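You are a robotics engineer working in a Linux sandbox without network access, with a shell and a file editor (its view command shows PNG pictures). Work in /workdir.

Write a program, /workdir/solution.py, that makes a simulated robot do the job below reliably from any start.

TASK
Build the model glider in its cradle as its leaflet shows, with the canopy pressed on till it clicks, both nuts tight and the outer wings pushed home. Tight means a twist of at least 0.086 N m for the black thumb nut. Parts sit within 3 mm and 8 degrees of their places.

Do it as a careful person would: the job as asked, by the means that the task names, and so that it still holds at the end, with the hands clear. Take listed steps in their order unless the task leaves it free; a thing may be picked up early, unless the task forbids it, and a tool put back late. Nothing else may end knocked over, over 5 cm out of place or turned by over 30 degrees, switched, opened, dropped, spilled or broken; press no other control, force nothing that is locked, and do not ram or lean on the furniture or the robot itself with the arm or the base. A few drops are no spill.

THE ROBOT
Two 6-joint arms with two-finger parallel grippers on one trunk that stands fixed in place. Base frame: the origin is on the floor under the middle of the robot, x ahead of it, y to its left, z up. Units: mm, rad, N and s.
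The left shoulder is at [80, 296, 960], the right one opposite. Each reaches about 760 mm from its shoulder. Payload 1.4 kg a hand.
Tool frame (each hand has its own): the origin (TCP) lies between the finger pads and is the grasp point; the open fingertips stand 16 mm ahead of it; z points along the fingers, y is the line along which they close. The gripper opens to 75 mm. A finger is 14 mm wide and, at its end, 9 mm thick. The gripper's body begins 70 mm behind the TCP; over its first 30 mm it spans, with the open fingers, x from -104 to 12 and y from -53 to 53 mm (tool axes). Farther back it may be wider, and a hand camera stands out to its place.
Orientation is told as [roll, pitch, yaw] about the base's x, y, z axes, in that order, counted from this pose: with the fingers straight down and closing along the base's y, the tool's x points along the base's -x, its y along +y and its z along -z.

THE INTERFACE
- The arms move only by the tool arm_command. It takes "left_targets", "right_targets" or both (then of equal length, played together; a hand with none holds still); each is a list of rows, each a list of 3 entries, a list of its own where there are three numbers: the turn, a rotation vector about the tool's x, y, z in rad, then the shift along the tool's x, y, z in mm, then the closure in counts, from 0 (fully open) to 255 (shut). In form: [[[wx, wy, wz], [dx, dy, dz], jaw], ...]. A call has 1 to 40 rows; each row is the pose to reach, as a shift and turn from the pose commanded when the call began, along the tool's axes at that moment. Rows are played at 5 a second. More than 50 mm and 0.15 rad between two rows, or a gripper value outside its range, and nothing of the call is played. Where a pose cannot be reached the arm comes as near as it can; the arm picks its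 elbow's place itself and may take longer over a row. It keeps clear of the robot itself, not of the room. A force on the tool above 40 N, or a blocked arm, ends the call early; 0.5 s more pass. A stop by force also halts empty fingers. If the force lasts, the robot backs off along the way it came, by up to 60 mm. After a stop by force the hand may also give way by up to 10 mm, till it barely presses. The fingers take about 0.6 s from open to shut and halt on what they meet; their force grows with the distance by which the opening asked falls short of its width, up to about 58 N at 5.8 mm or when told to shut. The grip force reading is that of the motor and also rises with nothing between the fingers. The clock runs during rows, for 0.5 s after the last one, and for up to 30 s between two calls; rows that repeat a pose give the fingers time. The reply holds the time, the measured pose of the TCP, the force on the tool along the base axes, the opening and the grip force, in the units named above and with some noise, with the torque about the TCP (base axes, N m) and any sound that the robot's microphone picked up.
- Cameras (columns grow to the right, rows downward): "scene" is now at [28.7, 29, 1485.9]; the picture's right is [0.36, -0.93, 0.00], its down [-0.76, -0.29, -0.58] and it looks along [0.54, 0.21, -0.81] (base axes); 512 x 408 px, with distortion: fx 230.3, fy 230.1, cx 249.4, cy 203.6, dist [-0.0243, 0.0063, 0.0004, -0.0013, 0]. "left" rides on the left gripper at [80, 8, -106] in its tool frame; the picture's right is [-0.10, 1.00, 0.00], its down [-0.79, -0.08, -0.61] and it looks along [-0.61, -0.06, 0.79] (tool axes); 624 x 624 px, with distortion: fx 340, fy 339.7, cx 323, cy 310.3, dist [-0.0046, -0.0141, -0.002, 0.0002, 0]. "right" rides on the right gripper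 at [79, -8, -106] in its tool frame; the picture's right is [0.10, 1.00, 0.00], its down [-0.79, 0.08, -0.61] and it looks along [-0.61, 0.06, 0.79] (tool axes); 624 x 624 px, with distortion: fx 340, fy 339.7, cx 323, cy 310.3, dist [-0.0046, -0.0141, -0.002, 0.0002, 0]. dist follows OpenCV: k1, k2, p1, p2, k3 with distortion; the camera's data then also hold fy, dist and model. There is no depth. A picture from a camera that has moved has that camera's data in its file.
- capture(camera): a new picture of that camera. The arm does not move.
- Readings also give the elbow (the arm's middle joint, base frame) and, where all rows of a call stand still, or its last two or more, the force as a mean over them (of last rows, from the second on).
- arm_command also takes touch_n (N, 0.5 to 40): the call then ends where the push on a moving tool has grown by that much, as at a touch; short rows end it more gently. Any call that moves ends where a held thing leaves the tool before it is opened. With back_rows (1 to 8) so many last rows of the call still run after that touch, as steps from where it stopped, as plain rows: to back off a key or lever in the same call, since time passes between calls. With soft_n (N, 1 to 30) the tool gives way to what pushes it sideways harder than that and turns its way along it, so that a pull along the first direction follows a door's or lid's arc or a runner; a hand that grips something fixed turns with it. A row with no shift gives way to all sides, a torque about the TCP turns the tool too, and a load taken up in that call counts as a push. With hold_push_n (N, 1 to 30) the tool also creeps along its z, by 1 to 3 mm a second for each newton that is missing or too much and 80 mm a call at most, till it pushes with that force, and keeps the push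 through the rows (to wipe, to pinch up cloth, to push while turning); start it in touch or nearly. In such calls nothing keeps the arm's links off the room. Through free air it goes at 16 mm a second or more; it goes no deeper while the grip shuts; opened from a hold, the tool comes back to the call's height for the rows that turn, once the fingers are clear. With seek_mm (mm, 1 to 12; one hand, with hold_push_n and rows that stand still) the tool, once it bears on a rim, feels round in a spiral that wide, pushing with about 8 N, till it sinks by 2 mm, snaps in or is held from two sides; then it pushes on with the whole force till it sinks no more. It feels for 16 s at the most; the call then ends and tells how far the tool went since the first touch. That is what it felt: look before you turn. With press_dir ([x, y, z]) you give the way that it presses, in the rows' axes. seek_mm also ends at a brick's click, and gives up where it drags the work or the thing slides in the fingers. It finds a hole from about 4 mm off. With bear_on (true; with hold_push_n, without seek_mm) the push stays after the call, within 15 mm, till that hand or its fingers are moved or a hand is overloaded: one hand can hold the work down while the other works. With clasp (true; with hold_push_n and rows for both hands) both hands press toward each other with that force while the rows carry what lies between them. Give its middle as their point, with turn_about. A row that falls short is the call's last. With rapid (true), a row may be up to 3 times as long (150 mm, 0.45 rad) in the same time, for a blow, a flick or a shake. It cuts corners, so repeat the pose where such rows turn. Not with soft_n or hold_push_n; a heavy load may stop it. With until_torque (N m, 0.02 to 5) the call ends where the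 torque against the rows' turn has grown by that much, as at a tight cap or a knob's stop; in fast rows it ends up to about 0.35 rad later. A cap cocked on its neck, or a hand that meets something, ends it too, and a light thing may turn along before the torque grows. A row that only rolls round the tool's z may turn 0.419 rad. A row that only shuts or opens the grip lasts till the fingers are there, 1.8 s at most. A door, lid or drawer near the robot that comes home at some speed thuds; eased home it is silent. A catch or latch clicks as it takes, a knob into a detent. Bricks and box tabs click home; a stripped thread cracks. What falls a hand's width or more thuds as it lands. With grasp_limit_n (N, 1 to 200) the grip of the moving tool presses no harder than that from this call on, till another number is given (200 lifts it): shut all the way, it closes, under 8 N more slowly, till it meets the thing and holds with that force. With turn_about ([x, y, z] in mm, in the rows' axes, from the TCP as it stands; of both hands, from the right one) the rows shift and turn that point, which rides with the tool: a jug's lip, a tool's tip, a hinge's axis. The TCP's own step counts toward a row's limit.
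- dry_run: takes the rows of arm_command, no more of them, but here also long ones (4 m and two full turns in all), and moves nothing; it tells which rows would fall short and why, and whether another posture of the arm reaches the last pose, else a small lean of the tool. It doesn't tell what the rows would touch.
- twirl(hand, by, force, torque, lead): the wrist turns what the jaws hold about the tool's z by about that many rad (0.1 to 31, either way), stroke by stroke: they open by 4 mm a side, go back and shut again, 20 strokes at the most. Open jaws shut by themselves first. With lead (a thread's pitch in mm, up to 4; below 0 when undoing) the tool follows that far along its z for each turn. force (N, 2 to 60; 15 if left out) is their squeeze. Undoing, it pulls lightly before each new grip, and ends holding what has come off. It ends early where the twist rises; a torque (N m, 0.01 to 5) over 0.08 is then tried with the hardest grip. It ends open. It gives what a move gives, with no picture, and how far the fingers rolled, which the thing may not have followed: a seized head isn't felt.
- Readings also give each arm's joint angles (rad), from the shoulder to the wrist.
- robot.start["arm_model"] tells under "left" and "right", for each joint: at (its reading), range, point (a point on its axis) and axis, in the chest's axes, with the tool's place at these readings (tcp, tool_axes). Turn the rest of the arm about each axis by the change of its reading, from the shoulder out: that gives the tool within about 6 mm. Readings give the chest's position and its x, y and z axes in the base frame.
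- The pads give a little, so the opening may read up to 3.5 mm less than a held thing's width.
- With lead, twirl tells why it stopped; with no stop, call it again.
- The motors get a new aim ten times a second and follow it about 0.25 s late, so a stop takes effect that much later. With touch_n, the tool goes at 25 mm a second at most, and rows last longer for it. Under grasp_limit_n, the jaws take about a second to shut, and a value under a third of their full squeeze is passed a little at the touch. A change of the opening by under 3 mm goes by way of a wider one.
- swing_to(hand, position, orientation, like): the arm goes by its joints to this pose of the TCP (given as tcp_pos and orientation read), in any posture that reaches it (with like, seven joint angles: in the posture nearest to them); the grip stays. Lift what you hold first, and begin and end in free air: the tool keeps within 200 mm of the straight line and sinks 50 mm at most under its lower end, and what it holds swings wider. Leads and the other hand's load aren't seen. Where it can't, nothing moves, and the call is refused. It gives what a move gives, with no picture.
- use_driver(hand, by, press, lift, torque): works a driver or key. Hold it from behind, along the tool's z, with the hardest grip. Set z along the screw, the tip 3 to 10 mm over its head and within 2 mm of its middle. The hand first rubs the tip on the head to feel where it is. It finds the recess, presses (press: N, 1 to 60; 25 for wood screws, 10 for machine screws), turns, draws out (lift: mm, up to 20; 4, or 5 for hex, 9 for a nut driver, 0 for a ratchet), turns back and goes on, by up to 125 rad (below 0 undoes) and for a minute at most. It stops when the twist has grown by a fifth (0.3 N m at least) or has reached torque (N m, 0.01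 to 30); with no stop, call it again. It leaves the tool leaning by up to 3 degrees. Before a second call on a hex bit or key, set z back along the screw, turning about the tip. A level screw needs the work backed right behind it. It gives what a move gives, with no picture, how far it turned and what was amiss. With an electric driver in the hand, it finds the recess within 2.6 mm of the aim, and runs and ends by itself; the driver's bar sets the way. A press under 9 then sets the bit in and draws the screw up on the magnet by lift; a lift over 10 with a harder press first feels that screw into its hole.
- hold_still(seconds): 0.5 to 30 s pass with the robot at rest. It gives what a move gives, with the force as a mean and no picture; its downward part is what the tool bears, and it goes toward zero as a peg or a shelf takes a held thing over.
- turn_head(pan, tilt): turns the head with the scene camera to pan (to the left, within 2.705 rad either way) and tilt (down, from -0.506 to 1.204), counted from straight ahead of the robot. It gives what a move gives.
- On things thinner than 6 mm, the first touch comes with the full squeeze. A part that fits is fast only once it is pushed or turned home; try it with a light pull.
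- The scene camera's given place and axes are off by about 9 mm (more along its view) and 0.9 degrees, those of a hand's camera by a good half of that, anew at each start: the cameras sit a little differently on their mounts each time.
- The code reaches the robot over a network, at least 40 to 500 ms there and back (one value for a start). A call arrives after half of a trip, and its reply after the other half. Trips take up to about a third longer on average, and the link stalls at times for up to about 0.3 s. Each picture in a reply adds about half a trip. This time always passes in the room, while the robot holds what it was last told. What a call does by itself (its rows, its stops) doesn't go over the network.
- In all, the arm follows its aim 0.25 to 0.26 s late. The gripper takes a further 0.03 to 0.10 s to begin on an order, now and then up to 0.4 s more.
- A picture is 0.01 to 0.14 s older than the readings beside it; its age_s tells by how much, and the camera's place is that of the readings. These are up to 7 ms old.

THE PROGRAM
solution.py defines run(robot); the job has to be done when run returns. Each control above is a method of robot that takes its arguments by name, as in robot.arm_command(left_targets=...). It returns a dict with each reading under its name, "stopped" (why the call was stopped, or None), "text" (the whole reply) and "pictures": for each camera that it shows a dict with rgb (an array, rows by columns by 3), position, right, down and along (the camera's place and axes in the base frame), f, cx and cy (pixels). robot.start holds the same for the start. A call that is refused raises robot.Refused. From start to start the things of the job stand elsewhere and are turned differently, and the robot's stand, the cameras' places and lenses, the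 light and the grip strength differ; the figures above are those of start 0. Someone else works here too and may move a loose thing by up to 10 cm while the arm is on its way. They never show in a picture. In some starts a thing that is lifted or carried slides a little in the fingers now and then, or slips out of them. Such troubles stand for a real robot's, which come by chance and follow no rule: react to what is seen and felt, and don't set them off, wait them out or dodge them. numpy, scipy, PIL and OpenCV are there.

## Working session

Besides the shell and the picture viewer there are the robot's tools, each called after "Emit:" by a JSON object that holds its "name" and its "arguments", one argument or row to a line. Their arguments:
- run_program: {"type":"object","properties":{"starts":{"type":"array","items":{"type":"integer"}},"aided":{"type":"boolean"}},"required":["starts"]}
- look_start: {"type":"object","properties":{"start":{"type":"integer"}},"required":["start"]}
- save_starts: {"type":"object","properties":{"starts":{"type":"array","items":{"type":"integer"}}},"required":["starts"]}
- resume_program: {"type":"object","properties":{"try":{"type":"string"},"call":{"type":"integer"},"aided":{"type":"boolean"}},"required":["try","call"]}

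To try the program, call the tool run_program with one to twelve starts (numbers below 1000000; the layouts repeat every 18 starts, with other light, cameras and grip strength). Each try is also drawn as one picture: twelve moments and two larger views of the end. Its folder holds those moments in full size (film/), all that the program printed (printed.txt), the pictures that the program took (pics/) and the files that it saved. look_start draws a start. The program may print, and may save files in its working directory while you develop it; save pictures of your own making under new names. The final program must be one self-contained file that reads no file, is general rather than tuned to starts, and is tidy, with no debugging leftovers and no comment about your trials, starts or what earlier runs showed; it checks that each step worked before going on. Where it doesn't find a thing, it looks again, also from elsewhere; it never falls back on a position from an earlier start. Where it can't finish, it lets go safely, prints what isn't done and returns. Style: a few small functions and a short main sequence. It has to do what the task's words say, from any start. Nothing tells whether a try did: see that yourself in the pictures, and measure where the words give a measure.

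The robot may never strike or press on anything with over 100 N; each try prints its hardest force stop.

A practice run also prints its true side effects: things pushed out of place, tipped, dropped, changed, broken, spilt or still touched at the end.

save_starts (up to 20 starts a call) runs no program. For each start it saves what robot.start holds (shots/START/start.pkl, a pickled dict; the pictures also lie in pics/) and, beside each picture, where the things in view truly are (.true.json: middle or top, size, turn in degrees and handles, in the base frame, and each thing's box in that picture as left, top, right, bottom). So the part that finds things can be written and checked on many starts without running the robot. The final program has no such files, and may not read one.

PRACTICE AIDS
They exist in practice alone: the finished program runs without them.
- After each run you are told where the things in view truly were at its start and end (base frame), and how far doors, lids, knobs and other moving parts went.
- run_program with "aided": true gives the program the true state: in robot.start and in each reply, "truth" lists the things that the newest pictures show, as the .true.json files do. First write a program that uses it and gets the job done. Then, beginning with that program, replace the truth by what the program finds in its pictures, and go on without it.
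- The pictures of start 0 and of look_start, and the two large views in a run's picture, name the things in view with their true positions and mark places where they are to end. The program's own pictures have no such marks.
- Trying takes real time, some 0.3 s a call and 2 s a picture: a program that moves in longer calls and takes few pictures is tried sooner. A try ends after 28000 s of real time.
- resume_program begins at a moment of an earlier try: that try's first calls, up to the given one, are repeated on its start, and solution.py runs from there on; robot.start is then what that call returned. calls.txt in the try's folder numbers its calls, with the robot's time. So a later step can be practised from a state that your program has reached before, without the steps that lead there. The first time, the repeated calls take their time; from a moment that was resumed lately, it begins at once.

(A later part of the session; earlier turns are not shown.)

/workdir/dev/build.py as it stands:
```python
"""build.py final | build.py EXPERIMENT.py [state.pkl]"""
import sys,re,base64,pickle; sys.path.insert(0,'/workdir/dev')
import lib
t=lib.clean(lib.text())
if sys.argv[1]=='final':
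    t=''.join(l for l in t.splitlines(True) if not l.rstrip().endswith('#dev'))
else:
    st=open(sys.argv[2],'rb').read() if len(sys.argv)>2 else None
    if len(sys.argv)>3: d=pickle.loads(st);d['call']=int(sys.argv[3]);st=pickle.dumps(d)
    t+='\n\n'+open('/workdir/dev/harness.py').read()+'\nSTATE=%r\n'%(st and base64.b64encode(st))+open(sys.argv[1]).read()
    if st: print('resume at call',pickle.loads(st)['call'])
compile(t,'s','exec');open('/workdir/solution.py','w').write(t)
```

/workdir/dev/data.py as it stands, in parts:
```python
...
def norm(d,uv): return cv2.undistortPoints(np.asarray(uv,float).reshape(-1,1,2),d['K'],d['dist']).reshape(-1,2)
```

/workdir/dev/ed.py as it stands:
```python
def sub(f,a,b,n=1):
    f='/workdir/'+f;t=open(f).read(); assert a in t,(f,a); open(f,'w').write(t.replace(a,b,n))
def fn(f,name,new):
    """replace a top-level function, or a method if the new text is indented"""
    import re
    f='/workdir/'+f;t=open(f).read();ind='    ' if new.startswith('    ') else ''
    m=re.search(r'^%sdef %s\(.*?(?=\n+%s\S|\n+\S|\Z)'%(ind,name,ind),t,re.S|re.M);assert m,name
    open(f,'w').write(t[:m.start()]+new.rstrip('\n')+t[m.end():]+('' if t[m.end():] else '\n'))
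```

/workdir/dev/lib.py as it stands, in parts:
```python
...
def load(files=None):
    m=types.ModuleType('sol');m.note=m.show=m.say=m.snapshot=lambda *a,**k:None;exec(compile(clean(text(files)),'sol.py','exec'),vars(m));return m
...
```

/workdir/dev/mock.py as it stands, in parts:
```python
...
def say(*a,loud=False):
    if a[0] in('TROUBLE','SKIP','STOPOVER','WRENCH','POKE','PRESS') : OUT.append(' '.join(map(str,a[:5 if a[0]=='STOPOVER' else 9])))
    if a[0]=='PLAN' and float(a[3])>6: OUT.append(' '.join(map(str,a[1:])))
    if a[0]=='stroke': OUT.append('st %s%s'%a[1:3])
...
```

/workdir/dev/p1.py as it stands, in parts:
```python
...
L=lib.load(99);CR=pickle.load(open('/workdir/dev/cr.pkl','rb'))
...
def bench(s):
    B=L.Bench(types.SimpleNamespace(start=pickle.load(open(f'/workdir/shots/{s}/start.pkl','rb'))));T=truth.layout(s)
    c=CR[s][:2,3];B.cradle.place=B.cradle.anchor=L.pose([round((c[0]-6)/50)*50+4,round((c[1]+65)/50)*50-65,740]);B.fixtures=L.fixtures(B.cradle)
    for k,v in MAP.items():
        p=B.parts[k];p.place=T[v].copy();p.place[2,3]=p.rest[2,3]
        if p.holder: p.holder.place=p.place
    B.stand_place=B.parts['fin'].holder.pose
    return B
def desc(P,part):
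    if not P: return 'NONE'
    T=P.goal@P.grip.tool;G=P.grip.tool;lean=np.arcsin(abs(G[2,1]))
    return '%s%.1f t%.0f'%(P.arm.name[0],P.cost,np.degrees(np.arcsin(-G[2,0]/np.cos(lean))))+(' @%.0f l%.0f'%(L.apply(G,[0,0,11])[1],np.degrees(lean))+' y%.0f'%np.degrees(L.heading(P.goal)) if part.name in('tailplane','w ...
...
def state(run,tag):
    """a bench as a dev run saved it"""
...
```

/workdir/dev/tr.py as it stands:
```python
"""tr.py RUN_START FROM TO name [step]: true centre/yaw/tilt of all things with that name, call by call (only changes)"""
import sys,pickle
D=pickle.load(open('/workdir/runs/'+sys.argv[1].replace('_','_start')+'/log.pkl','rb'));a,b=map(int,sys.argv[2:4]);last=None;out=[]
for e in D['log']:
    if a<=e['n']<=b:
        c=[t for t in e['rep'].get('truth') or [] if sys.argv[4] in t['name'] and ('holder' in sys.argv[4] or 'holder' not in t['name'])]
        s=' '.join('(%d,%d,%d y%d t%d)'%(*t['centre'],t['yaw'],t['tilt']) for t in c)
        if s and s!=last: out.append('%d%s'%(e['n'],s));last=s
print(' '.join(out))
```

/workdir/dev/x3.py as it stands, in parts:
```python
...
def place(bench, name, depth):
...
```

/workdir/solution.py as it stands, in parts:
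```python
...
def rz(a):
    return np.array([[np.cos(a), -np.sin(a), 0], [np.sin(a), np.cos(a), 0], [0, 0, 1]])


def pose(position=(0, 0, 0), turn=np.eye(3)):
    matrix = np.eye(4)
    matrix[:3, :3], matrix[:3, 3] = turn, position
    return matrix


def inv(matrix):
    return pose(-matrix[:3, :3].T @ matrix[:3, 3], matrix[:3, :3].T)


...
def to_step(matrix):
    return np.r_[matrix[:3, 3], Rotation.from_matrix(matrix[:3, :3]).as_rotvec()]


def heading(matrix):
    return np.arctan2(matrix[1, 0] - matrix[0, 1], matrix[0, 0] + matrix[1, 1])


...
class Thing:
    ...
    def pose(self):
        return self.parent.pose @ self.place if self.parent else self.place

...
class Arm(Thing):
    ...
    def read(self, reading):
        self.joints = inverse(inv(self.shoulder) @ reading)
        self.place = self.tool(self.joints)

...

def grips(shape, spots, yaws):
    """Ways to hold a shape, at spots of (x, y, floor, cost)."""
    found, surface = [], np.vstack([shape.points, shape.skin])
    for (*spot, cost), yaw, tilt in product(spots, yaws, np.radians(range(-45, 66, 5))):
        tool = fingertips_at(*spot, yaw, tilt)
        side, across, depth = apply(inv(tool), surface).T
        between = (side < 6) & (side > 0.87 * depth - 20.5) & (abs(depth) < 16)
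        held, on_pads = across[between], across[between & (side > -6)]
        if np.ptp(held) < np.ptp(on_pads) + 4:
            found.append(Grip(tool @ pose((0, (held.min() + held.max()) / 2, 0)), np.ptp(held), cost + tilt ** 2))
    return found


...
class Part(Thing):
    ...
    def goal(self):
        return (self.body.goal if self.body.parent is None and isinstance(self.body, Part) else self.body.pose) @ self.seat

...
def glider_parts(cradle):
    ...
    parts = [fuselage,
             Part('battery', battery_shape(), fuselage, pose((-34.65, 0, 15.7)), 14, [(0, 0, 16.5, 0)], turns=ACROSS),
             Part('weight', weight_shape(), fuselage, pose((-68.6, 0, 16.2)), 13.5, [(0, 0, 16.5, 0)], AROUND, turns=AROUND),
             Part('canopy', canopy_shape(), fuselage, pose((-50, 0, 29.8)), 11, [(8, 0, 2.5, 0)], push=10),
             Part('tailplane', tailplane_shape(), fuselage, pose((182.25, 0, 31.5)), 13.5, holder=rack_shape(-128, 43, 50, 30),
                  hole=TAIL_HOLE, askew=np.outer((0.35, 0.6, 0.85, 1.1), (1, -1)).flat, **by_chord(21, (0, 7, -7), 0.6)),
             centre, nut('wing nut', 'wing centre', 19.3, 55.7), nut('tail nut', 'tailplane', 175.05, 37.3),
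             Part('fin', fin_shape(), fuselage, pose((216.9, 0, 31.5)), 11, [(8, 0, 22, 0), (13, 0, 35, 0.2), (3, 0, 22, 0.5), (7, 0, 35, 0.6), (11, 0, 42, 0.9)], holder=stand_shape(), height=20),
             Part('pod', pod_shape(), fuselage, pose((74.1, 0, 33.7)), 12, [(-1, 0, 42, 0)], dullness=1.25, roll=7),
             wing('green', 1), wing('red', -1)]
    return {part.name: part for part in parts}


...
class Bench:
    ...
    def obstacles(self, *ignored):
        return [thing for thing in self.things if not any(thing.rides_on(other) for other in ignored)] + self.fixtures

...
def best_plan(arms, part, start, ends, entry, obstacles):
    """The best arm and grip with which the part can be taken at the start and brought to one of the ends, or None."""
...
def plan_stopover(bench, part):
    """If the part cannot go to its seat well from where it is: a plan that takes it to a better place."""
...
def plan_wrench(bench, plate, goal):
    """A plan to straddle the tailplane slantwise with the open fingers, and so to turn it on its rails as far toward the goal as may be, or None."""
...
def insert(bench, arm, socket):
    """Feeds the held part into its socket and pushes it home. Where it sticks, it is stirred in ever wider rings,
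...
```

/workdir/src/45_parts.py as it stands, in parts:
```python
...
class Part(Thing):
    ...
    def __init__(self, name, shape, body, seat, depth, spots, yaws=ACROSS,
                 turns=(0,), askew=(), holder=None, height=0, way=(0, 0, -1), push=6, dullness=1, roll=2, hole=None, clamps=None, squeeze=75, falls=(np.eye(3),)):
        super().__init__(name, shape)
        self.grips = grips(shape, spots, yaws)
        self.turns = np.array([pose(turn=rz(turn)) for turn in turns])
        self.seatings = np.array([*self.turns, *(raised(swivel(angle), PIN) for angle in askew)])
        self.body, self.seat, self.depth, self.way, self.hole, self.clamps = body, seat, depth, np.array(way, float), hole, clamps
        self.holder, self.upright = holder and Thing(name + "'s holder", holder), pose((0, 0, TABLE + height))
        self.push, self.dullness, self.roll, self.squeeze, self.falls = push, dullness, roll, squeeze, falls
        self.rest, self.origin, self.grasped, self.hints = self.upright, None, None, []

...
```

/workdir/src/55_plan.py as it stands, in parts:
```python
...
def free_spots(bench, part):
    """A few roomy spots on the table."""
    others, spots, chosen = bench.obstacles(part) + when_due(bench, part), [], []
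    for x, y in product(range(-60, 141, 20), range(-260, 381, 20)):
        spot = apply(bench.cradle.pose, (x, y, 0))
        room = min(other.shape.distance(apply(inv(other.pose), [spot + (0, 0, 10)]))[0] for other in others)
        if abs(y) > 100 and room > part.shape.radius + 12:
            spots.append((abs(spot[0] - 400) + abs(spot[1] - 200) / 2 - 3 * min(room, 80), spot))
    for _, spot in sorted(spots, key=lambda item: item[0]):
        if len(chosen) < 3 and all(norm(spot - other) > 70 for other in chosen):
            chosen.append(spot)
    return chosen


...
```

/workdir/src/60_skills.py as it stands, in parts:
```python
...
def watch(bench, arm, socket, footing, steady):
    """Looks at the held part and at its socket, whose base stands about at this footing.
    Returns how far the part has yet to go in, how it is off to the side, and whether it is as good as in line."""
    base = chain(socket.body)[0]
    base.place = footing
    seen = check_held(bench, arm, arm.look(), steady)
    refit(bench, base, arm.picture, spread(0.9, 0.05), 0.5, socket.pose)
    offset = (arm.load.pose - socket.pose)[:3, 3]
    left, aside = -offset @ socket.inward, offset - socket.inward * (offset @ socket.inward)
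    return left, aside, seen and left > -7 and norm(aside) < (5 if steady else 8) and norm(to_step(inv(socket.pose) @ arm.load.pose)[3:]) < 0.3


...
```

```bash
cd /workdir; export OMP_NUM_THREADS=1; for x in "92 756 780" "93 903 926" "91 836 856" "95 726 745"; do set -- $x; python3 dev/tr.py 027_$1 $2 $3 pod | cut -c1-330; awk -v a=$2 -v b=$3 '$1>=a && $1<=b' runs/027_start$1/notes.txt | grep "FIT pod\|shut\|lift" | sed 's/ dj.*//; s/ T \[.*//' | cut -c1-130 | head -9; done
```

```text
756(635,181,769 y-80 t0) 765(635,181,769 y-81 t0) 766(634,181,774 y-81 t0) 767(634,182,796 y-81 t0) 769(469,-37,881 y-88 t1) 771(537,-71,877 y-87 t1) 772(538,-69,850 y-87 t1) 773(538,-71,849 y-88 t1) 774(539,-71,849 y-88 t1) 775(542,-72,845 y-90 t1) 777(544,-71,845 y-89 t1) 779(543,-70,845 y-89 t1)
759 FIT pod q0.78 at [617.7 193.4 739.1] [-0.1 -0.0 9.1] moved [-0.6 -0.1 -0.9] [-0.1 -0.0 -1.7]
765 shut 18.3 l z795.0 err [0.1 -0.0 -1.7] rot [-0.2 -0.3 -0.0] lag [2.0 2.2 2.4] F [1 -0 1]
766 lift l z800.5 err [-1.0 0.3 -2.5] rot [0.0 0.2 -0.0] lag [4.4 1.6 8.3] F [-0 -0 -1]
767 lift l z822.4 err [-0.9 -0.1 -2.6] rot [0.0 0.2 -0.0] lag [3.7 2.1 9.1] F [-0 1 -1]
768 FIT pod q0.75 at [616.2 193.6 766.7] [0.6 1.3 8.2] moved [-0.2 0.0 -0.1] [0.4 1.2 -0.9]
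770 FIT pod q0.77 at [455.5 -26.8 852.9] [0.9 0.3 -0.7] moved [-0.3 0.3 -0.0] [0.3 1.1 -2.1]
774 FIT pod q0.73 at [525.4 -59.5 822.0] [0.9 0.5 1.4] moved [-0.5 0.5 0.2] [0.8 1.0 -1.1]
776 FIT pod q0.73 at [529.9 -60.1 817.5] [0.3 0.0 0.7] moved [-0.3 0.5 0.0] [0.9 0.9 -1.0]
778 FIT pod q0.73 at [531.8 -59.7 817.3] [-0.3 -0.4 0.5] moved [-0.3 0.2 0.2] [0.7 0.9 -1.3]
903(463,328,769 y-110 t0) 913(464,329,769 y-110 t3) 914(461,328,774 y-109 t3) 915(462,328,799 y-109 t3) 917(507,62,880 y-91 t0) 919(543,30,880 y-88 t1) 920(541,32,850 y-88 t1) 921(545,29,850 y-88 t1) 923(541,30,846 y-88 t1) 925(543,29,845 y-88 t1)
903 FIT pod q0.73 at [463.7 321.7 739.2] [0.1 -0.1 -18.8] moved [-0.4 -0.2 -0.8] [0.0 -0.1 -0.1]
907 FIT pod q0.56 at [463.2 321.7 738.7] [-0.1 0.0 -19.2] moved [-0.4 0.0 -1.3] [-0.1 0.0 -0.4]
913 shut 18.3 l z798.7 err [1.6 -0.6 1.1] rot [0.0 -0.3 -0.1] lag [-0.6 1.5 -3.7] F [-1 0 1]
914 lift l z803.5 err [-2.8 -0.7 -3.2] rot [-0.1 0.4 0.1] lag [4.1 2.5 5.3] F [0 1 0]
915 lift l z829.8 err [-1.9 1.0 1.1] rot [0.1 -0.3 0.3] lag [3.9 1.1 3.4] F [-0 -0 -2]
916 FIT pod q0.68 at [462.1 320.7 770.4] [-2.1 0.6 -18.2] moved [0.4 -0.5 0.7] [-1.9 1.3 0.8]
916 FIT pod q0.68 at [456.3 322.6 772.5] [-1.9 4.2 -22.1] moved [-3.7 0.7 2.5] [-1.1 4.8 -3.1]
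918 FIT pod q0.66 at [509.0 52.9 852.6] [0.1 1.2 -2.1] moved [-0.4 -0.9 0.6] [-2.5 1.4 -2.0]
918 FIT pod q0.66 at [505.3 53.2 854.2] [-0.1 2.3 -3.2] moved [-3.6 -0.7 2.1] [-2.6 2.5 -3.0]
836(478,221,769 y0 t0) 843(477,221,769 y0 t2) 844(474,222,775 y0 t2) 845(477,221,799 y0 t2) 847(535,116,883 y-90 t0) 848(536,116,883 y-90 t0) 849(534,78,880 y-90 t1) 850(533,78,854 y-91 t1) 851(536,79,852 y-90 t1) 853(538,80,848 y-90 t1) 855(541,80,845 y-90 t3)
837 FIT pod q0.72 at [489.6 210.0 738.8] [-0.1 -0.2 89.8] moved [0.3 0.6 -1.2] [0.0 -0.2 -0.1]
843 shut 18.3 l z798.1 err [-2.9 -0.1 0.3] rot [0.3 0.7 -0.2] lag [2.3 2.0 -2.0] F [-1 1 1]
844 lift l z804.4 err [-2.9 0.9 -1.8] rot [0.1 0.5 -0.0] lag [3.4 1.5 3.6] F [0 -0 -1]
845 lift l z828.4 err [0.5 0.5 0.3] rot [-0.1 0.4 0.0] lag [0.7 1.5 4.1] F [1 -0 -1]
846 FIT pod q0.74 at [488.6 211.6 769.3] [-0.4 -2.1 89.8] moved [0.6 1.1 0.7] [1.0 -1.8 0.0]
848 FIT pod q0.68 at [544.1 106.5 852.5] [1.2 -0.3 0.6] moved [1.3 -0.6 0.3] [-1.4 -1.0 0.1]
848 FIT pod q0.68 at [543.5 106.5 853.1] [0.8 1.1 1.1] moved [1.5 -0.5 0.8] [-1.8 0.4 0.7]
852 FIT pod q0.71 at [544.2 69.7 821.8] [-0.3 0.3 -0.5] moved [0.9 -0.7 0.6] [-1.9 -0.8 -0.3]
854 FIT pod q0.72 at [543.3 71.3 818.0] [0.3 3.2 0.2] moved [-0.8 -0.5 0.4] [-1.6 2.3 -0.3]
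726(481,202,769 y-57 t0) 733(480,202,769 y-57 t1) 734(476,204,773 y-57 t1) 735(480,203,799 y-57 t1) 737(451,48,881 y-90 t1) 739(487,80,882 y-90 t0) 740(487,79,858 y-90 t1) 741(488,79,854 y-90 t1) 743(488,80,851 y-90 t1) 745(487,80,848 y-90 t1)
727 FIT pod q0.79 at [488.5 210.1 738.3] [0.1 -0.1 33.1] moved [0.7 -0.2 -1.7] [0.1 -0.1 -0.6]
733 shut 18.3 l z796.2 err [-0.1 0.0 -1.1] rot [0.1 0.3 0.1] lag [-1.4 1.5 -1.3] F [-0 -0 0]
734 lift l z800.6 err [-3.7 0.9 -3.7] rot [0.2 0.7 0.0] lag [2.4 0.5 5.3] F [-0 1 -0]
735 lift l z826.5 err [-0.5 0.6 0.3] rot [0.1 0.4 -0.0] lag [2.0 0.2 4.4] F [-0 1 -1]
736 FIT pod q0.85 at [488.4 211.1 768.6] [-0.3 -0.2 33.5] moved [0.8 0.2 -0.1] [-0.4 -0.7 0.4]
738 FIT pod q0.76 at [461.8 55.7 850.6] [0.5 0.2 0.4] moved [1.0 0.2 -0.2] [-0.5 -0.4 0.0]
742 FIT pod q0.78 at [498.2 87.4 823.7] [0.2 0.2 0.5] moved [1.0 -0.3 -0.2] [-0.2 -0.4 -0.0]
744 FIT pod q0.70 at [498.2 89.7 820.7] [0.2 0.2 0.9] moved [1.1 0.2 -0.3] [0.1 -0.4 0.2]
744 FIT pod q0.69 at [498.5 89.7 820.3] [0.2 0.3 0.9] moved [1.5 0.2 -0.6] [0.1 -0.3 0.3]
```

```bash
cd /workdir; cat > /tmp/e.py <<'E'
import sys,re; sys.path.insert(0,'dev')
from ed import *
A,P,B,N,S,M=['src/%s.py'%f for f in('40_arm','45_parts','50_bench','55_plan','60_skills','70_main')]
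sub(P,'''def grips(shape, spots, yaws):
    """Ways to hold a shape, at spots of (x, y, floor, cost)."""''','''def grips(shape, spots, yaws, tilt_cost):
    """Ways to hold a shape, at spots of (x, y, floor, cost)."""''')
sub(P,"cost + tilt ** 2))","cost + tilt_cost * tilt ** 2))")
sub(P,"grips(shape, spots, yaws)\n        self.turns","grips(shape, spots, yaws, tilt_cost)\n        self.turns")
sub(P,"squeeze=75,","squeeze=75, tilt_cost=1,")
sub(P,"dullness=1.25, roll=7)","dullness=1.25, roll=7, tilt_cost=3)")
sub(S,"    return left, aside, seen and left > -7 and norm(aside) < (5 if steady else 8) and norm(to_step(inv(socket.pose) @ arm.load.pose)[3:]) < 0.3",
"    turned = norm(to_step(inv(socket.pose) @ arm.load.pose)[3:])\n    return left, aside, seen and left > -7 and turned < 0.3 and norm(aside) < 8 and not (steady and abs(aside[2]) > 4.5)")
E
python3 /tmp/e.py; cat > dev/x1.py <<'E'
experiment = None
_heading, SEEN = check_heading, []
def check_heading(bench, plate, picture):
    _heading(bench, plate, picture)
    if plate.name == 'wing centre' and not SEEN and int(bench.robot.start['pictures']['scene']['rgb'].sum()) % 3 == 0:
        say('FORCED', loud=True); plate.place = plate.seat @ pose(turn=rz(0.02))
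    SEEN.append(1)
E
export OMP_NUM_THREADS=1; cat > /tmp/a.py <<'E'
import sys; sys.path.insert(0,'dev')
from p1 import *
L.say=lambda *a,**k:print(*a);L.fmt=lambda v,n=1:str(np.round(v,n))
B=state('027_101','weight')
for p in B.parts.values():
    if p.holder: p.holder.place=p.lying if p.parent is None and p.name!='fin' else p.holder.place
c=B.parts['canopy'];c.place=L.pose((409.6,157.1,740),L.rz(np.radians(-22)))
print(L.plan_stopover(B,c,False));P=L.plan_stopover(B,B.parts['pod'],True);print(P and (P.cost,P.goal[:3,3]))
B=state('027_90','canopy');p=B.parts['tailplane'];p.holder.place=L.pose((*p.holder.place[:2,3],758),L.rz(L.heading(p.holder.place)))
P=L.plan_stopover(B,p,False);W=L.plan_wrench(B,p,P.goal);print(W and (W.cost,L.heading(W.goal),L.heading(P.goal)))
for r in ('027_93','027_106','027_91','027_92'):
    B=state(r,'wing_nut');p=B.parts['wing centre'];print(desc(L.best_plan(B.arms,p,p.goal,p.goal[None],L.LIFT,B.obstacles(p)),p))
E
python3 /tmp/a.py; python3 dev/mock.py "[3]" | cut -c1-300; python3 dev/build.py dev/x1.py; python3 -m pyflakes solution.py 2>&1 | head; cp -r src old/src_028
```

```text
None
(np.float64(1.209311504124235), array([351.28478732, 297.42091039, 741.97802966]))
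(np.float64(-2.742661746946312), np.float64(0.8756648368856413), np.float64(0.8756648368856415))
l2.3 t25 @40 l0 y0
l2.0 t15 @40 l0 y0
l2.2 t20 @40 l0 y-0
r2.1 t15 @-40 l0 y1
3 13s 340 calls STOPOVER fin left 1.3 [530.4 176.9 760.0 0.0 0.0 0.5] | POKE right 2.5 [-12 -52 3 39 -37 87] | PRESS left [-13 5 23 -16 -43 -38] | st left24 | st left8
python3.13: No module named pyflakes
```

```bash
cd /workdir; sed -i 's/spot = apply(bench.cradle.pose, (x, y, 0))/spot = apply(bench.cradle.anchor, (x, y, 0))/' src/55_plan.py; python3 dev/build.py dev/x1.py; rm -r old/src_028; cp -r src old/src_028; python3 -c "
import ast;ast.parse(open('solution.py').read())"; wc solution.py
```

```text
  2046  13701 109504 solution.py
```

Emit:
{"name": "run_program", "arguments": {
  "starts": [108,109,110,111,112,114,116,119,121,123,124,125],
  "aided": true
}}

```text
start 108: the program ran to its end; ended at 1079 s after 570 calls; force stops 0; side effects: none; picture: runs/028_start108/film.png
truly, at the start (base frame, mm): white fuselage middle [506.0, -175.0, 783.0], turned -95.0 degrees; brass nose weight middle [495.0, 285.0, 752.0], turned -49.0 degrees; yellow flight battery middle [510.0, 197.0, 752.0], turned 170.0 degrees; white wing centre middle [520.0, -14.0, 763.0], turned -93.0 degrees; orange tailplane middle [607.0, -18.0, 761.0], turned -93.0 degrees; grey motor pod middle [452.0, 191.0, 769.0], turned 91.0 degrees; blue fin middle [640.0, 196.0, 782.0], turned -75.0 degrees; red outer wing middle [388.0, -23.0, 763.0], turned -91.0 degrees; green outer wing middle [377.0, 286.0, 763.0], turned -92.0 degrees; blue canopy middle [401.0, 446.0, 751.0], turned 16.0 degrees; black thumb nut middle [469.0, 450.0, 745.0], turned 14.0 degrees; black thumb nut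 middle [508.0, 415.0, 745.0], turned -89.0 degrees; green wing's holder middle [377.0, 274.0, 749.0], turned -92.0 degrees; red wing's holder middle [388.0, -11.0, 749.0], turned -91.0 degrees; fin holder middle [621.0, 233.0, 750.0], turned -75.0 degrees; fuselage holder middle [512.0, -175.0, 756.0], turned -95.0 degrees
truly, at the end (base frame, mm): white fuselage middle [519.0, 130.0, 798.0], turned -90.0 degrees; white wing centre middle [520.0, -14.0, 763.0], turned -93.0 degrees; orange tailplane middle [624.0, -11.0, 761.0], turned -61.0 degrees; grey motor pod middle [483.0, 313.0, 754.0], turned -126.0 degrees; blue fin middle [621.0, 274.0, 782.0], turned -76.0 degrees; red outer wing middle [388.0, -23.0, 763.0], turned -91.0 degrees; green outer wing middle [377.0, 286.0, 763.0], turned -92.0 degrees; blue canopy middle [410.0, 130.0, 811.0], turned -90.0 degrees; black thumb nut middle [469.0, 450.0, 745.0], turned 14.0 degrees; black thumb nut middle [475.0, 250.0, 745.0], turned 8.0 degrees; wing jig middle [439.0, 730.0, 763.0], turned -90.0 degrees; green wing's holder middle [377.0, 274.0, 749.0], turned -92.0 degrees
Stopped, as neither arm can bring the tailplane to its seat. Not done: tailplane, wing centre, wing nut, tail nut, fin, pod, green wing, red wing
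570 END t=1067 cpu=145

start 109: the program ran to its end; ended at 363 s after 225 calls; force stops 0; side effects: glider fuselage is still touched; picture: runs/028_start109/film.png
truly, at the start (base frame, mm): white fuselage middle [521.0, -233.0, 783.0], turned -92.0 degrees; brass nose weight middle [381.0, 431.0, 752.0], turned -156.0 degrees; yellow flight battery middle [353.0, 62.0, 752.0], turned -23.0 degrees; white wing centre middle [497.0, -81.0, 763.0], turned -99.0 degrees; orange tailplane middle [583.0, -95.0, 761.0], turned -99.0 degrees; grey motor pod middle [496.0, 217.0, 769.0], turned 54.0 degrees; blue fin middle [633.0, 153.0, 782.0], turned -82.0 degrees; red outer wing middle [353.0, -82.0, 763.0], turned -96.0 degrees; green outer wing middle [369.0, 188.0, 763.0], turned -64.0 degrees; blue canopy middle [476.0, 383.0, 751.0], turned 47.0 degrees; black thumb nut middle [620.0, 378.0, 745.0], turned -77.0 degrees; black thumb nut middle [587.0, 294.0, 745.0], turned -72.0 degrees; red wing's holder middle [354.0, -70.0, 749.0], turned -96.0 degrees; wing jig middle [439.0, 680.0, 763.0], turned -90.0 degrees; tailplane holder middle [541.0, -88.0, 749.0], turned -99.0 degrees; green wing's holder middle [374.0, 177.0, 749.0], turned -64.0 degrees
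truly, at the end (base frame, mm): white fuselage middle [542.0, -229.0, 783.0], turned -91.0 degrees; brass nose weight middle [381.0, 431.0, 752.0], turned -156.0 degrees; yellow flight battery middle [396.0, 339.0, 752.0], turned 90.0 degrees; white wing centre middle [497.0, -81.0, 763.0], turned -99.0 degrees; orange tailplane middle [583.0, -95.0, 761.0], turned -99.0 degrees; grey motor pod middle [476.0, 221.0, 769.0], turned 0.0 degrees; blue fin middle [610.0, 175.0, 782.0], turned -82.0 degrees; red outer wing middle [353.0, -82.0, 763.0], turned -96.0 degrees; green outer wing middle [369.0, 188.0, 763.0], turned -64.0 degrees; blue canopy middle [496.0, 398.0, 751.0], turned 0.0 degrees; black thumb nut middle [620.0, 378.0, 745.0], turned -77.0 degrees; black thumb nut middle [587.0, 294.0, 745.0], turned -72.0 degrees; fuselage holder middle [546.0, -231.0, 756.0], turned -92.0 degrees; tailplane holder middle [541.0, -88.0, 749.0], turned -99.0 degrees; red wing's holder middle [354.0, -70.0, 749.0], turned -96.0 degrees; wing jig middle [439.0, 680.0, 763.0], turned -90.0 degrees
Stopped, as something is in the way of the right hand. Not done: fuselage, battery, weight, canopy, tailplane, wing centre, wing nut, tail nut, fin, pod, green wing, red wing
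225 END t=535 cpu=83

start 110: the program ran to its end; ended at 2358 s after 1204 calls; force stops 0; side effects: glider fin is still touched; picture: runs/028_start110/film.png
truly, at the start (base frame, mm): white fuselage middle [477.0, -384.0, 783.0], turned -86.0 degrees; brass nose weight middle [514.0, 49.0, 752.0], turned -68.0 degrees; yellow flight battery middle [487.0, 6.0, 752.0], turned 106.0 degrees; white wing centre middle [484.0, -225.0, 763.0], turned -87.0 degrees; orange tailplane middle [571.0, -220.0, 761.0], turned -87.0 degrees; grey motor pod middle [635.0, 181.0, 769.0], turned -80.0 degrees; blue fin middle [607.0, -6.0, 782.0], turned -87.0 degrees; red outer wing middle [366.0, -213.0, 763.0], turned -92.0 degrees; green outer wing middle [382.0, 115.0, 763.0], turned -83.0 degrees; blue canopy middle [501.0, 163.0, 751.0], turned -80.0 degrees; black thumb nut middle [507.0, 241.0, 745.0], turned 150.0 degrees; black thumb nut middle [574.0, 133.0, 745.0], turned -84.0 degrees; wing jig middle [439.0, 530.0, 763.0], turned -90.0 degrees; red wing's holder middle [367.0, -201.0, 749.0], turned -92.0 degrees; brass joiner tube middle [577.0, 530.0, 762.0], turned -90.0 degrees; tailplane holder middle [529.0, -222.0, 749.0], turned -87.0 degrees
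truly, at the end (base frame, mm): white fuselage middle [518.0, -70.0, 797.0], turned -90.0 degrees; white wing centre middle [490.0, -70.0, 821.0], turned -88.0 degrees; orange tailplane middle [643.0, -71.0, 805.0], turned -90.0 degrees; grey motor pod middle [635.0, 181.0, 769.0], turned -80.0 degrees; blue fin middle [554.0, 45.0, 905.0], turned -84.0 degrees; red outer wing middle [366.0, -213.0, 763.0], turned -92.0 degrees; green outer wing middle [382.0, 115.0, 763.0], turned -83.0 degrees; blue canopy middle [409.0, -70.0, 811.0], turned -90.0 degrees; black thumb nut middle [635.0, -70.0, 813.0], turned 125.0 degrees; black thumb nut middle [479.0, -70.0, 831.0], turned -159.0 degrees; fin holder middle [662.0, 61.0, 750.0], turned -98.0 degrees; glider leaflet middle [788.0, -10.0, 873.0], turned -91.0 degrees; green wing's holder middle [384.0, 103.0, 749.0], turned -83.0 degrees; tailplane holder middle [529.0, -222.0, 749.0], turned -87.0 degrees; wing jig middle [439.0, 530.0, 763.0], turned -90.0 degrees; red wing's holder middle [367.0, -201.0, 749.0], turned -92.0 degrees
Stopped, as the fin's holder does not show in its place. Not done: fin, pod, green wing, red wing
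1204 END t=2281 cpu=183

start 111: the program ran to its end; ended at 932 s after 565 calls; force stops 0; side effects: none; picture: runs/028_start111/film.png
truly, at the start (base frame, mm): white fuselage middle [564.0, -285.0, 783.0], turned -85.0 degrees; brass nose weight middle [570.0, 287.0, 752.0], turned -75.0 degrees; yellow flight battery middle [556.0, 383.0, 752.0], turned 107.0 degrees; white wing centre middle [519.0, -110.0, 763.0], turned -117.0 degrees; orange tailplane middle [597.0, -149.0, 761.0], turned -117.0 degrees; grey motor pod middle [463.0, 328.0, 769.0], turned -110.0 degrees; blue fin middle [578.0, 112.0, 782.0], turned -60.0 degrees; red outer wing middle [396.0, -117.0, 763.0], turned -105.0 degrees; green outer wing middle [385.0, 185.0, 763.0], turned -113.0 degrees; blue canopy middle [384.0, 375.0, 751.0], turned 171.0 degrees; black thumb nut middle [670.0, 345.0, 745.0], turned -67.0 degrees; black thumb nut middle [618.0, 270.0, 745.0], turned -47.0 degrees; red wing's holder middle [399.0, -105.0, 749.0], turned -105.0 degrees; tailplane holder middle [559.0, -130.0, 749.0], turned -117.0 degrees; wing jig middle [439.0, 630.0, 763.0], turned -90.0 degrees; fuselage holder middle [571.0, -284.0, 756.0], turned -85.0 degrees
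truly, at the end (base frame, mm): white fuselage middle [518.0, 30.0, 798.0], turned -90.0 degrees; white wing centre middle [519.0, -110.0, 763.0], turned -117.0 degrees; orange tailplane middle [642.0, 31.0, 805.0], turned -88.0 degrees; grey motor pod middle [478.0, 326.0, 769.0], turned -46.0 degrees; blue fin middle [537.0, 183.0, 782.0], turned -60.0 degrees; red outer wing middle [396.0, -117.0, 763.0], turned -105.0 degrees; green outer wing middle [385.0, 185.0, 763.0], turned -113.0 degrees; blue canopy middle [409.0, 30.0, 811.0], turned -90.0 degrees; black thumb nut middle [670.0, 345.0, 745.0], turned -67.0 degrees; black thumb nut middle [400.0, 368.0, 745.0], turned -83.0 degrees; wing jig middle [439.0, 630.0, 763.0], turned -90.0 degrees; brass joiner tube middle [577.0, 630.0, 762.0], turned -90.0 degrees
Stopped, as neither arm can bring the wing centre to its seat. Not done: wing centre, wing nut, tail nut, fin, pod, green wing, red wing
565 END t=1005 cpu=113

start 112: the program ran to its end; ended at 1877 s after 1080 calls; force stops 0; side effects: none; picture: runs/028_start112/film.png
truly, at the start (base frame, mm): white fuselage middle [439.0, -266.0, 783.0], turned -92.0 degrees; brass nose weight middle [564.0, 231.0, 752.0], turned -52.0 degrees; yellow flight battery middle [383.0, 397.0, 752.0], turned 66.0 degrees; white wing centre middle [451.0, -117.0, 763.0], turned -99.0 degrees; orange tailplane middle [537.0, -130.0, 761.0], turned -99.0 degrees; grey motor pod middle [440.0, 160.0, 769.0], turned 23.0 degrees; blue fin middle [577.0, 93.0, 782.0], turned -82.0 degrees; red outer wing middle [345.0, -84.0, 763.0], turned -97.0 degrees; green outer wing middle [326.0, 223.0, 763.0], turned -101.0 degrees; blue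 canopy middle [568.0, 313.0, 751.0], turned 32.0 degrees; black thumb nut middle [346.0, 344.0, 745.0], turned 130.0 degrees; black thumb nut middle [472.0, -16.0, 745.0], turned 15.0 degrees; green wing's holder middle [324.0, 212.0, 749.0], turned -101.0 degrees; red wing's holder middle [346.0, -72.0, 749.0], turned -97.0 degrees; fuselage holder middle [446.0, -266.0, 756.0], turned -92.0 degrees; tailplane holder middle [495.0, -123.0, 749.0], turned -99.0 degrees
truly, at the end (base frame, mm): white fuselage middle [469.0, 30.0, 810.0], turned -90.0 degrees; white wing centre middle [438.0, 30.0, 830.0], turned -90.0 degrees; orange tailplane middle [592.0, 29.0, 830.0], turned -91.0 degrees; grey motor pod middle [417.0, 196.0, 754.0], turned -146.0 degrees; blue fin middle [579.0, 174.0, 782.0], turned -81.0 degrees; red outer wing middle [345.0, -84.0, 763.0], turned -97.0 degrees; green outer wing middle [326.0, 223.0, 763.0], turned -101.0 degrees; blue canopy middle [359.0, 30.0, 812.0], turned -90.0 degrees; black thumb nut middle [584.0, 29.0, 837.0], turned -11.0 degrees; black thumb nut middle [427.0, 30.0, 839.0], turned -19.0 degrees; wing jig middle [389.0, 630.0, 763.0], turned -90.0 degrees; brass joiner tube middle [527.0, 630.0, 762.0], turned -90.0 degrees; green wing's holder middle [324.0, 212.0, 749.0], turned -101.0 degrees; spruce spar middle [550.0, 630.0, 761.0], turned -90.0 degrees; spruce spar middle [573.0, 630.0, 761.0], turned -90.0 degrees; fuselage holder middle [446.0, -266.0, 756.0], turned -92.0 degrees
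Stopped, as neither arm can bring the fin to its seat. Not done: fin, pod, green wing, red wing
1080 END t=1903 cpu=181

start 114: the program ran to its end; ended at 1697 s after 865 calls; force stops 0; side effects: none; picture: runs/028_start114/film.png
truly, at the start (base frame, mm): white fuselage middle [582.0, -177.0, 783.0], turned -91.0 degrees; brass nose weight middle [281.0, 402.0, 752.0], turned -111.0 degrees; yellow flight battery middle [413.0, 336.0, 752.0], turned 61.0 degrees; white wing centre middle [472.0, -1.0, 763.0], turned -111.0 degrees; orange tailplane middle [553.0, -33.0, 761.0], turned -111.0 degrees; grey motor pod middle [397.0, 186.0, 769.0], turned 86.0 degrees; blue fin middle [502.0, 211.0, 782.0], turned -102.0 degrees; red outer wing middle [314.0, -14.0, 763.0], turned -90.0 degrees; green outer wing middle [306.0, 240.0, 763.0], turned -84.0 degrees; blue canopy middle [600.0, 487.0, 751.0], turned 67.0 degrees; black thumb nut middle [359.0, 454.0, 745.0], turned 9.0 degrees; black thumb nut middle [473.0, 400.0, 745.0], turned -61.0 degrees; green wing's holder middle [307.0, 228.0, 749.0], turned -84.0 degrees; red wing's holder middle [314.0, -2.0, 749.0], turned -90.0 degrees; fin holder middle [501.0, 252.0, 750.0], turned -102.0 degrees; tailplane holder middle [514.0, -17.0, 749.0], turned -111.0 degrees
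truly, at the end (base frame, mm): white fuselage middle [469.0, 130.0, 797.0], turned -90.0 degrees; white wing centre middle [440.0, 130.0, 821.0], turned -90.0 degrees; orange tailplane middle [593.0, 130.0, 805.0], turned -90.0 degrees; grey motor pod middle [489.0, 130.0, 831.0], turned -90.0 degrees; blue fin middle [637.0, 130.0, 824.0], turned -90.0 degrees; red outer wing middle [441.0, 0.0, 829.0], turned -90.0 degrees; green outer wing middle [440.0, 259.0, 829.0], turned -90.0 degrees; blue canopy middle [360.0, 130.0, 811.0], turned -90.0 degrees; black thumb nut middle [587.0, 130.0, 813.0], turned -112.0 degrees; black thumb nut middle [431.0, 130.0, 831.0], turned 179.0 degrees; wing jig middle [389.0, 730.0, 763.0], turned -90.0 degrees; green wing's holder middle [308.0, 228.0, 749.0], turned -84.0 degrees
865 END t=1831 cpu=168

start 116: the program ran to its end; ended at 2399 s after 1317 calls; force stops 0; side effects: none; picture: runs/028_start116/film.png
truly, at the start (base frame, mm): white fuselage middle [602.0, -283.0, 783.0], turned -88.0 degrees; brass nose weight middle [516.0, 85.0, 752.0], turned -114.0 degrees; yellow flight battery middle [338.0, 64.0, 752.0], turned 100.0 degrees; white wing centre middle [480.0, -95.0, 763.0], turned -76.0 degrees; orange tailplane middle [564.0, -74.0, 761.0], turned -76.0 degrees; grey motor pod middle [639.0, 360.0, 769.0], turned -106.0 degrees; blue fin middle [495.0, 177.0, 782.0], turned -86.0 degrees; red outer wing middle [377.0, -146.0, 763.0], turned -92.0 degrees; green outer wing middle [367.0, 182.0, 763.0], turned -79.0 degrees; blue canopy middle [421.0, 355.0, 751.0], turned -53.0 degrees; black thumb nut middle [566.0, 371.0, 745.0], turned -112.0 degrees; black thumb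 nut middle [563.0, 138.0, 745.0], turned -69.0 degrees; red wing's holder middle [377.0, -134.0, 749.0], turned -92.0 degrees; wing jig middle [439.0, 630.0, 763.0], turned -90.0 degrees; tailplane holder middle [524.0, -84.0, 749.0], turned -76.0 degrees; green wing's holder middle [370.0, 170.0, 749.0], turned -79.0 degrees
truly, at the end (base frame, mm): white fuselage middle [519.0, 30.0, 797.0], turned -90.0 degrees; white wing centre middle [491.0, 30.0, 821.0], turned -90.0 degrees; orange tailplane middle [643.0, 30.0, 805.0], turned -88.0 degrees; grey motor pod middle [540.0, 30.0, 831.0], turned -90.0 degrees; blue fin middle [688.0, 30.0, 824.0], turned -89.0 degrees; red outer wing middle [493.0, -100.0, 829.0], turned -89.0 degrees; green outer wing middle [490.0, 159.0, 829.0], turned -89.0 degrees; blue canopy middle [410.0, 30.0, 811.0], turned -90.0 degrees; black thumb nut middle [637.0, 30.0, 813.0], turned -151.0 degrees; black thumb nut middle [481.0, 30.0, 831.0], turned -113.0 degrees; wing jig middle [439.0, 630.0, 763.0], turned -90.0 degrees
1317 END t=2402 cpu=202

start 119: the program ran to its end; ended at 1887 s after 960 calls; force stops 0; side effects: none; picture: runs/028_start119/film.png
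truly, at the start (base frame, mm): white fuselage middle [454.0, -323.0, 783.0], turned -88.0 degrees; brass nose weight middle [265.0, 282.0, 752.0], turned 110.0 degrees; yellow flight battery middle [394.0, 262.0, 752.0], turned -137.0 degrees; white wing centre middle [453.0, -125.0, 763.0], turned -115.0 degrees; orange tailplane middle [532.0, -162.0, 761.0], turned -115.0 degrees; grey motor pod middle [426.0, 87.0, 769.0], turned -52.0 degrees; blue fin middle [584.0, 59.0, 782.0], turned -80.0 degrees; red outer wing middle [309.0, -164.0, 763.0], turned -91.0 degrees; green outer wing middle [332.0, 130.0, 763.0], turned -88.0 degrees; blue canopy middle [465.0, 193.0, 751.0], turned -107.0 degrees; black thumb nut middle [449.0, 276.0, 745.0], turned -68.0 degrees; black thumb nut middle [499.0, 256.0, 745.0], turned -125.0 degrees; green wing's holder middle [332.0, 118.0, 749.0], turned -88.0 degrees; red wing's holder middle [309.0, -152.0, 749.0], turned -91.0 degrees; tailplane holder middle [494.0, -144.0, 749.0], turned -115.0 degrees; fuselage holder middle [461.0, -322.0, 756.0], turned -88.0 degrees
truly, at the end (base frame, mm): white fuselage middle [469.0, -20.0, 797.0], turned -90.0 degrees; white wing centre middle [441.0, -20.0, 821.0], turned -90.0 degrees; orange tailplane middle [594.0, -20.0, 805.0], turned -89.0 degrees; grey motor pod middle [444.0, 200.0, 769.0], turned -90.0 degrees; blue fin middle [592.0, 129.0, 782.0], turned -82.0 degrees; red outer wing middle [309.0, -164.0, 763.0], turned -91.0 degrees; green outer wing middle [332.0, 130.0, 763.0], turned -88.0 degrees; blue canopy middle [360.0, -20.0, 811.0], turned -90.0 degrees; black thumb nut middle [586.0, -20.0, 813.0], turned -66.0 degrees; black thumb nut middle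 [430.0, -20.0, 831.0], turned 134.0 degrees; wing jig middle [389.0, 580.0, 763.0], turned -90.0 degrees; brass joiner tube middle [527.0, 580.0, 762.0], turned -90.0 degrees; spruce spar middle [550.0, 580.0, 761.0], turned -90.0 degrees; fuselage holder middle [461.0, -322.0, 756.0], turned -88.0 degrees; spruce spar middle [573.0, 580.0, 761.0], turned -90.0 degrees; stick holder middle [575.0, 580.0, 751.0], turned -90.0 degrees
Stopped, as neither arm can bring the fin to its seat. Not done: fin, pod, green wing, red wing
960 END t=1813 cpu=152

start 121: the program ran to its end; ended at 1913 s after 901 calls; force stops 0; side effects: none; picture: runs/028_start121/film.png
truly, at the start (base frame, mm): white fuselage middle [421.0, -330.0, 783.0], turned -91.0 degrees; brass nose weight middle [527.0, 124.0, 752.0], turned -156.0 degrees; yellow flight battery middle [394.0, 190.0, 752.0], turned 180.0 degrees; white wing centre middle [481.0, -203.0, 763.0], turned -59.0 degrees; orange tailplane middle [556.0, -159.0, 761.0], turned -59.0 degrees; grey motor pod middle [442.0, 31.0, 769.0], turned -84.0 degrees; blue fin middle [601.0, 52.0, 782.0], turned -86.0 degrees; red outer wing middle [326.0, -142.0, 763.0], turned -119.0 degrees; green outer wing middle [320.0, 160.0, 763.0], turned -94.0 degrees; blue canopy middle [301.0, 312.0, 751.0], turned -171.0 degrees; black thumb nut middle [522.0, 286.0, 745.0], turned -92.0 degrees; black thumb nut middle [606.0, 216.0, 745.0], turned -121.0 degrees; red wing's holder middle [332.0, -132.0, 749.0], turned -119.0 degrees; wing jig middle [389.0, 580.0, 763.0], turned -90.0 degrees; fuselage holder middle [428.0, -330.0, 756.0], turned -91.0 degrees; tailplane holder middle [520.0, -180.0,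 749.0], turned -59.0 degrees
truly, at the end (base frame, mm): white fuselage middle [468.0, -20.0, 797.0], turned -90.0 degrees; white wing centre middle [440.0, -20.0, 821.0], turned -90.0 degrees; orange tailplane middle [592.0, -20.0, 805.0], turned -90.0 degrees; grey motor pod middle [488.0, -20.0, 831.0], turned -90.0 degrees; blue fin middle [636.0, -20.0, 824.0], turned -90.0 degrees; red outer wing middle [439.0, -150.0, 829.0], turned -91.0 degrees; green outer wing middle [441.0, 109.0, 829.0], turned -90.0 degrees; blue canopy middle [359.0, -20.0, 811.0], turned -90.0 degrees; black thumb nut middle [429.0, -20.0, 831.0], turned -179.0 degrees; black thumb nut middle [585.0, -20.0, 813.0], turned -152.0 degrees; wing jig middle [389.0, 580.0, 763.0], turned -90.0 degrees; fuselage holder middle [428.0, -330.0, 756.0], turned -91.0 degrees; brass joiner tube middle [527.0, 580.0, 762.0], turned -90.0 degrees; spruce spar middle [550.0, 580.0, 761.0], turned -90.0 degrees; spruce spar middle [573.0, 580.0, 761.0], turned -90.0 degrees; stick holder middle [575.0, 580.0, 751.0], turned -90.0 degrees
901 END t=1957 cpu=166

start 123: the program ran to its end; ended at 863 s after 410 calls; force stops 0; side effects: none; picture: runs/028_start123/film.png
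truly, at the start (base frame, mm): white fuselage middle [488.0, -317.0, 783.0], turned -96.0 degrees; brass nose weight middle [357.0, 287.0, 752.0], turned 175.0 degrees; yellow flight battery middle [228.0, 343.0, 752.0], turned 153.0 degrees; white wing centre middle [424.0, -180.0, 763.0], turned -87.0 degrees; orange tailplane middle [511.0, -175.0, 761.0], turned -87.0 degrees; grey motor pod middle [389.0, 120.0, 769.0], turned 17.0 degrees; blue fin middle [499.0, 78.0, 782.0], turned -90.0 degrees; red outer wing middle [301.0, -167.0, 763.0], turned -76.0 degrees; green outer wing middle [287.0, 113.0, 763.0], turned -101.0 degrees; blue canopy middle [465.0, 265.0, 751.0], turned 118.0 degrees; black thumb nut middle [381.0, 235.0, 745.0], turned 129.0 degrees; black thumb nut middle [558.0, 64.0, 745.0], turned 149.0 degrees; red wing's holder middle [298.0, -155.0, 749.0], turned -76.0 degrees; green wing's holder middle [285.0, 102.0, 749.0], turned -101.0 degrees; fin holder middle [490.0, 118.0, 750.0], turned -90.0 degrees; tailplane holder middle [469.0, -178.0, 749.0], turned -87.0 degrees
truly, at the end (base frame, mm): white fuselage middle [418.0, -20.0, 798.0], turned -90.0 degrees; white wing centre middle [424.0, -180.0, 763.0], turned -87.0 degrees; orange tailplane middle [543.0, -19.0, 805.0], turned -91.0 degrees; grey motor pod middle [377.0, 175.0, 754.0], turned -106.0 degrees; blue fin middle [499.0, 78.0, 782.0], turned -90.0 degrees; red outer wing middle [301.0, -167.0, 763.0], turned -76.0 degrees; green outer wing middle [287.0, 113.0, 763.0], turned -101.0 degrees; blue canopy middle [309.0, -20.0, 811.0], turned -90.0 degrees; black thumb nut middle [398.0, 259.0, 745.0], turned 131.0 degrees; black thumb nut middle [294.0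, 262.0, 745.0], turned 134.0 degrees; wing jig middle [339.0, 580.0, 763.0], turned -90.0 degrees; brass joiner tube middle [477.0, 580.0, 762.0], turned -90.0 degrees; spruce spar middle [500.0, 580.0, 761.0], turned -90.0 degrees; spruce spar middle [523.0, 580.0, 761.0], turned -90.0 degrees; stick holder middle [525.0, 580.0, 751.0], turned -90.0 degrees; balsa leading edge middle [546.0, 580.0, 763.0], turned -90.0 degrees
Stopped, as neither arm can bring the wing centre to its seat. Not done: wing centre, wing nut, tail nut, fin, pod, green wing, red wing
410 END t=998 cpu=162

start 124: the program ran to its end; ended at 1948 s after 842 calls; force stops 0; side effects: none; picture: runs/028_start124/film.png
truly, at the start (base frame, mm): white fuselage middle [512.0, -334.0, 783.0], turned -84.0 degrees; brass nose weight middle [377.0, 37.0, 752.0], turned 100.0 degrees; yellow flight battery middle [427.0, 347.0, 752.0], turned 86.0 degrees; white wing centre middle [403.0, -159.0, 763.0], turned -125.0 degrees; orange tailplane middle [475.0, -209.0, 761.0], turned -125.0 degrees; grey motor pod middle [470.0, 102.0, 769.0], turned -38.0 degrees; blue fin middle [516.0, 39.0, 782.0], turned -88.0 degrees; red outer wing middle [257.0, -145.0, 763.0], turned -90.0 degrees; green outer wing middle [283.0, 198.0, 763.0], turned -91.0 degrees; blue canopy middle [388.0, 134.0, 751.0], turned -2.0 degrees; black thumb nut middle [451.0, 170.0, 745.0], turned -115.0 degrees; black thumb nut middle [558.0, 113.0, 745.0], turned 89.0 degrees; green wing's holder middle [283.0, 186.0, 749.0], turned -91.0 degrees; red wing's holder middle [257.0, -133.0, 749.0], turned -90.0 degrees; tailplane holder middle [440.0, -185.0, 749.0], turned -125.0 degrees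; fin holder middle [506.0, 79.0, 750.0], turned -88.0 degrees
truly, at the end (base frame, mm): white fuselage middle [419.0, -20.0, 797.0], turned -90.0 degrees; white wing centre middle [391.0, -20.0, 821.0], turned -90.0 degrees; orange tailplane middle [544.0, -20.0, 805.0], turned -92.0 degrees; grey motor pod middle [439.0, -20.0, 831.0], turned -90.0 degrees; blue fin middle [587.0, -20.0, 825.0], turned -90.0 degrees; red outer wing middle [391.0, -150.0, 829.0], turned -90.0 degrees; green outer wing middle [390.0, 109.0, 829.0], turned -90.0 degrees; blue canopy middle [310.0, -20.0, 811.0], turned -90.0 degrees; black thumb nut middle [381.0, -20.0, 831.0], turned -125.0 degrees; wing jig middle [339.0, 580.0, 763.0], turned -90.0 degrees; brass joiner tube middle [477.0, 580.0, 762.0], turned -90.0 degrees; spruce spar middle [500.0, 580.0, 761.0], turned -90.0 degrees; spruce spar middle [523.0, 580.0, 761.0], turned -90.0 degrees; stick holder middle [525.0, 580.0, 751.0], turned -90.0 degrees; balsa leading edge middle [546.0, 580.0, 763.0], turned -90.0 degrees; balsa trailing edge middle [573.0, 580.0, 761.0], turned -90.0 degrees
842 END t=1934 cpu=153

start 125: the program ran to its end; ended at 1130 s after 616 calls; force stops 0; side effects: none; picture: runs/028_start125/film.png
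truly, at the start (base frame, mm): white fuselage middle [499.0, -374.0, 783.0], turned -91.0 degrees; brass nose weight middle [359.0, 180.0, 752.0], turned 57.0 degrees; yellow flight battery middle [565.0, 170.0, 752.0], turned 151.0 degrees; white wing centre middle [481.0, -203.0, 763.0], turned -79.0 degrees; orange tailplane middle [566.0, -187.0, 761.0], turned -79.0 degrees; grey motor pod middle [581.0, 255.0, 769.0], turned -165.0 degrees; blue fin middle [574.0, 31.0, 782.0], turned -87.0 degrees; red outer wing middle [381.0, -239.0, 763.0], turned -91.0 degrees; green outer wing middle [370.0, 69.0, 763.0], turned -90.0 degrees; blue canopy middle [459.0, 164.0, 751.0], turned -28.0 degrees; black thumb nut middle [496.0, 259.0, 745.0], turned 156.0 degrees; black thumb nut middle [491.0, 65.0, 745.0], turned -117.0 degrees; red wing's holder middle [382.0, -227.0, 749.0], turned -91.0 degrees; wing jig middle [439.0, 530.0, 763.0], turned -90.0 degrees; tailplane holder middle [525.0, -195.0, 749.0], turned -79.0 degrees; fuselage holder middle [505.0, -374.0, 756.0], turned -91.0 degrees
truly, at the end (base frame, mm): white fuselage middle [518.0, -70.0, 797.0], turned -90.0 degrees; white wing centre middle [490.0, -70.0, 821.0], turned -90.0 degrees; orange tailplane middle [642.0, -70.0, 805.0], turned -88.0 degrees; grey motor pod middle [432.0, 210.0, 754.0], turned -97.0 degrees; blue fin middle [574.0, 31.0, 782.0], turned -87.0 degrees; red outer wing middle [381.0, -239.0, 763.0], turned -91.0 degrees; green outer wing middle [370.0, 69.0, 763.0], turned -90.0 degrees; blue canopy middle [409.0, -70.0, 811.0], turned -90.0 degrees; black thumb nut middle [401.0, 274.0, 745.0], turned 177.0 degrees; black thumb nut middle [528.0, 54.0, 745.0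], turned -86.0 degrees; wing jig middle [439.0, 530.0, 763.0], turned -90.0 degrees; fuselage holder middle [505.0, -374.0, 756.0], turned -91.0 degrees; red wing's holder middle [382.0, -227.0, 749.0], turned -91.0 degrees; brass joiner tube middle [577.0, 530.0, 762.0], turned -90.0 degrees
Stopped, as something is in the way of the left hand. Not done: wing nut, tail nut, fin, pod, green wing, red wing
616 END t=1302 cpu=246
```

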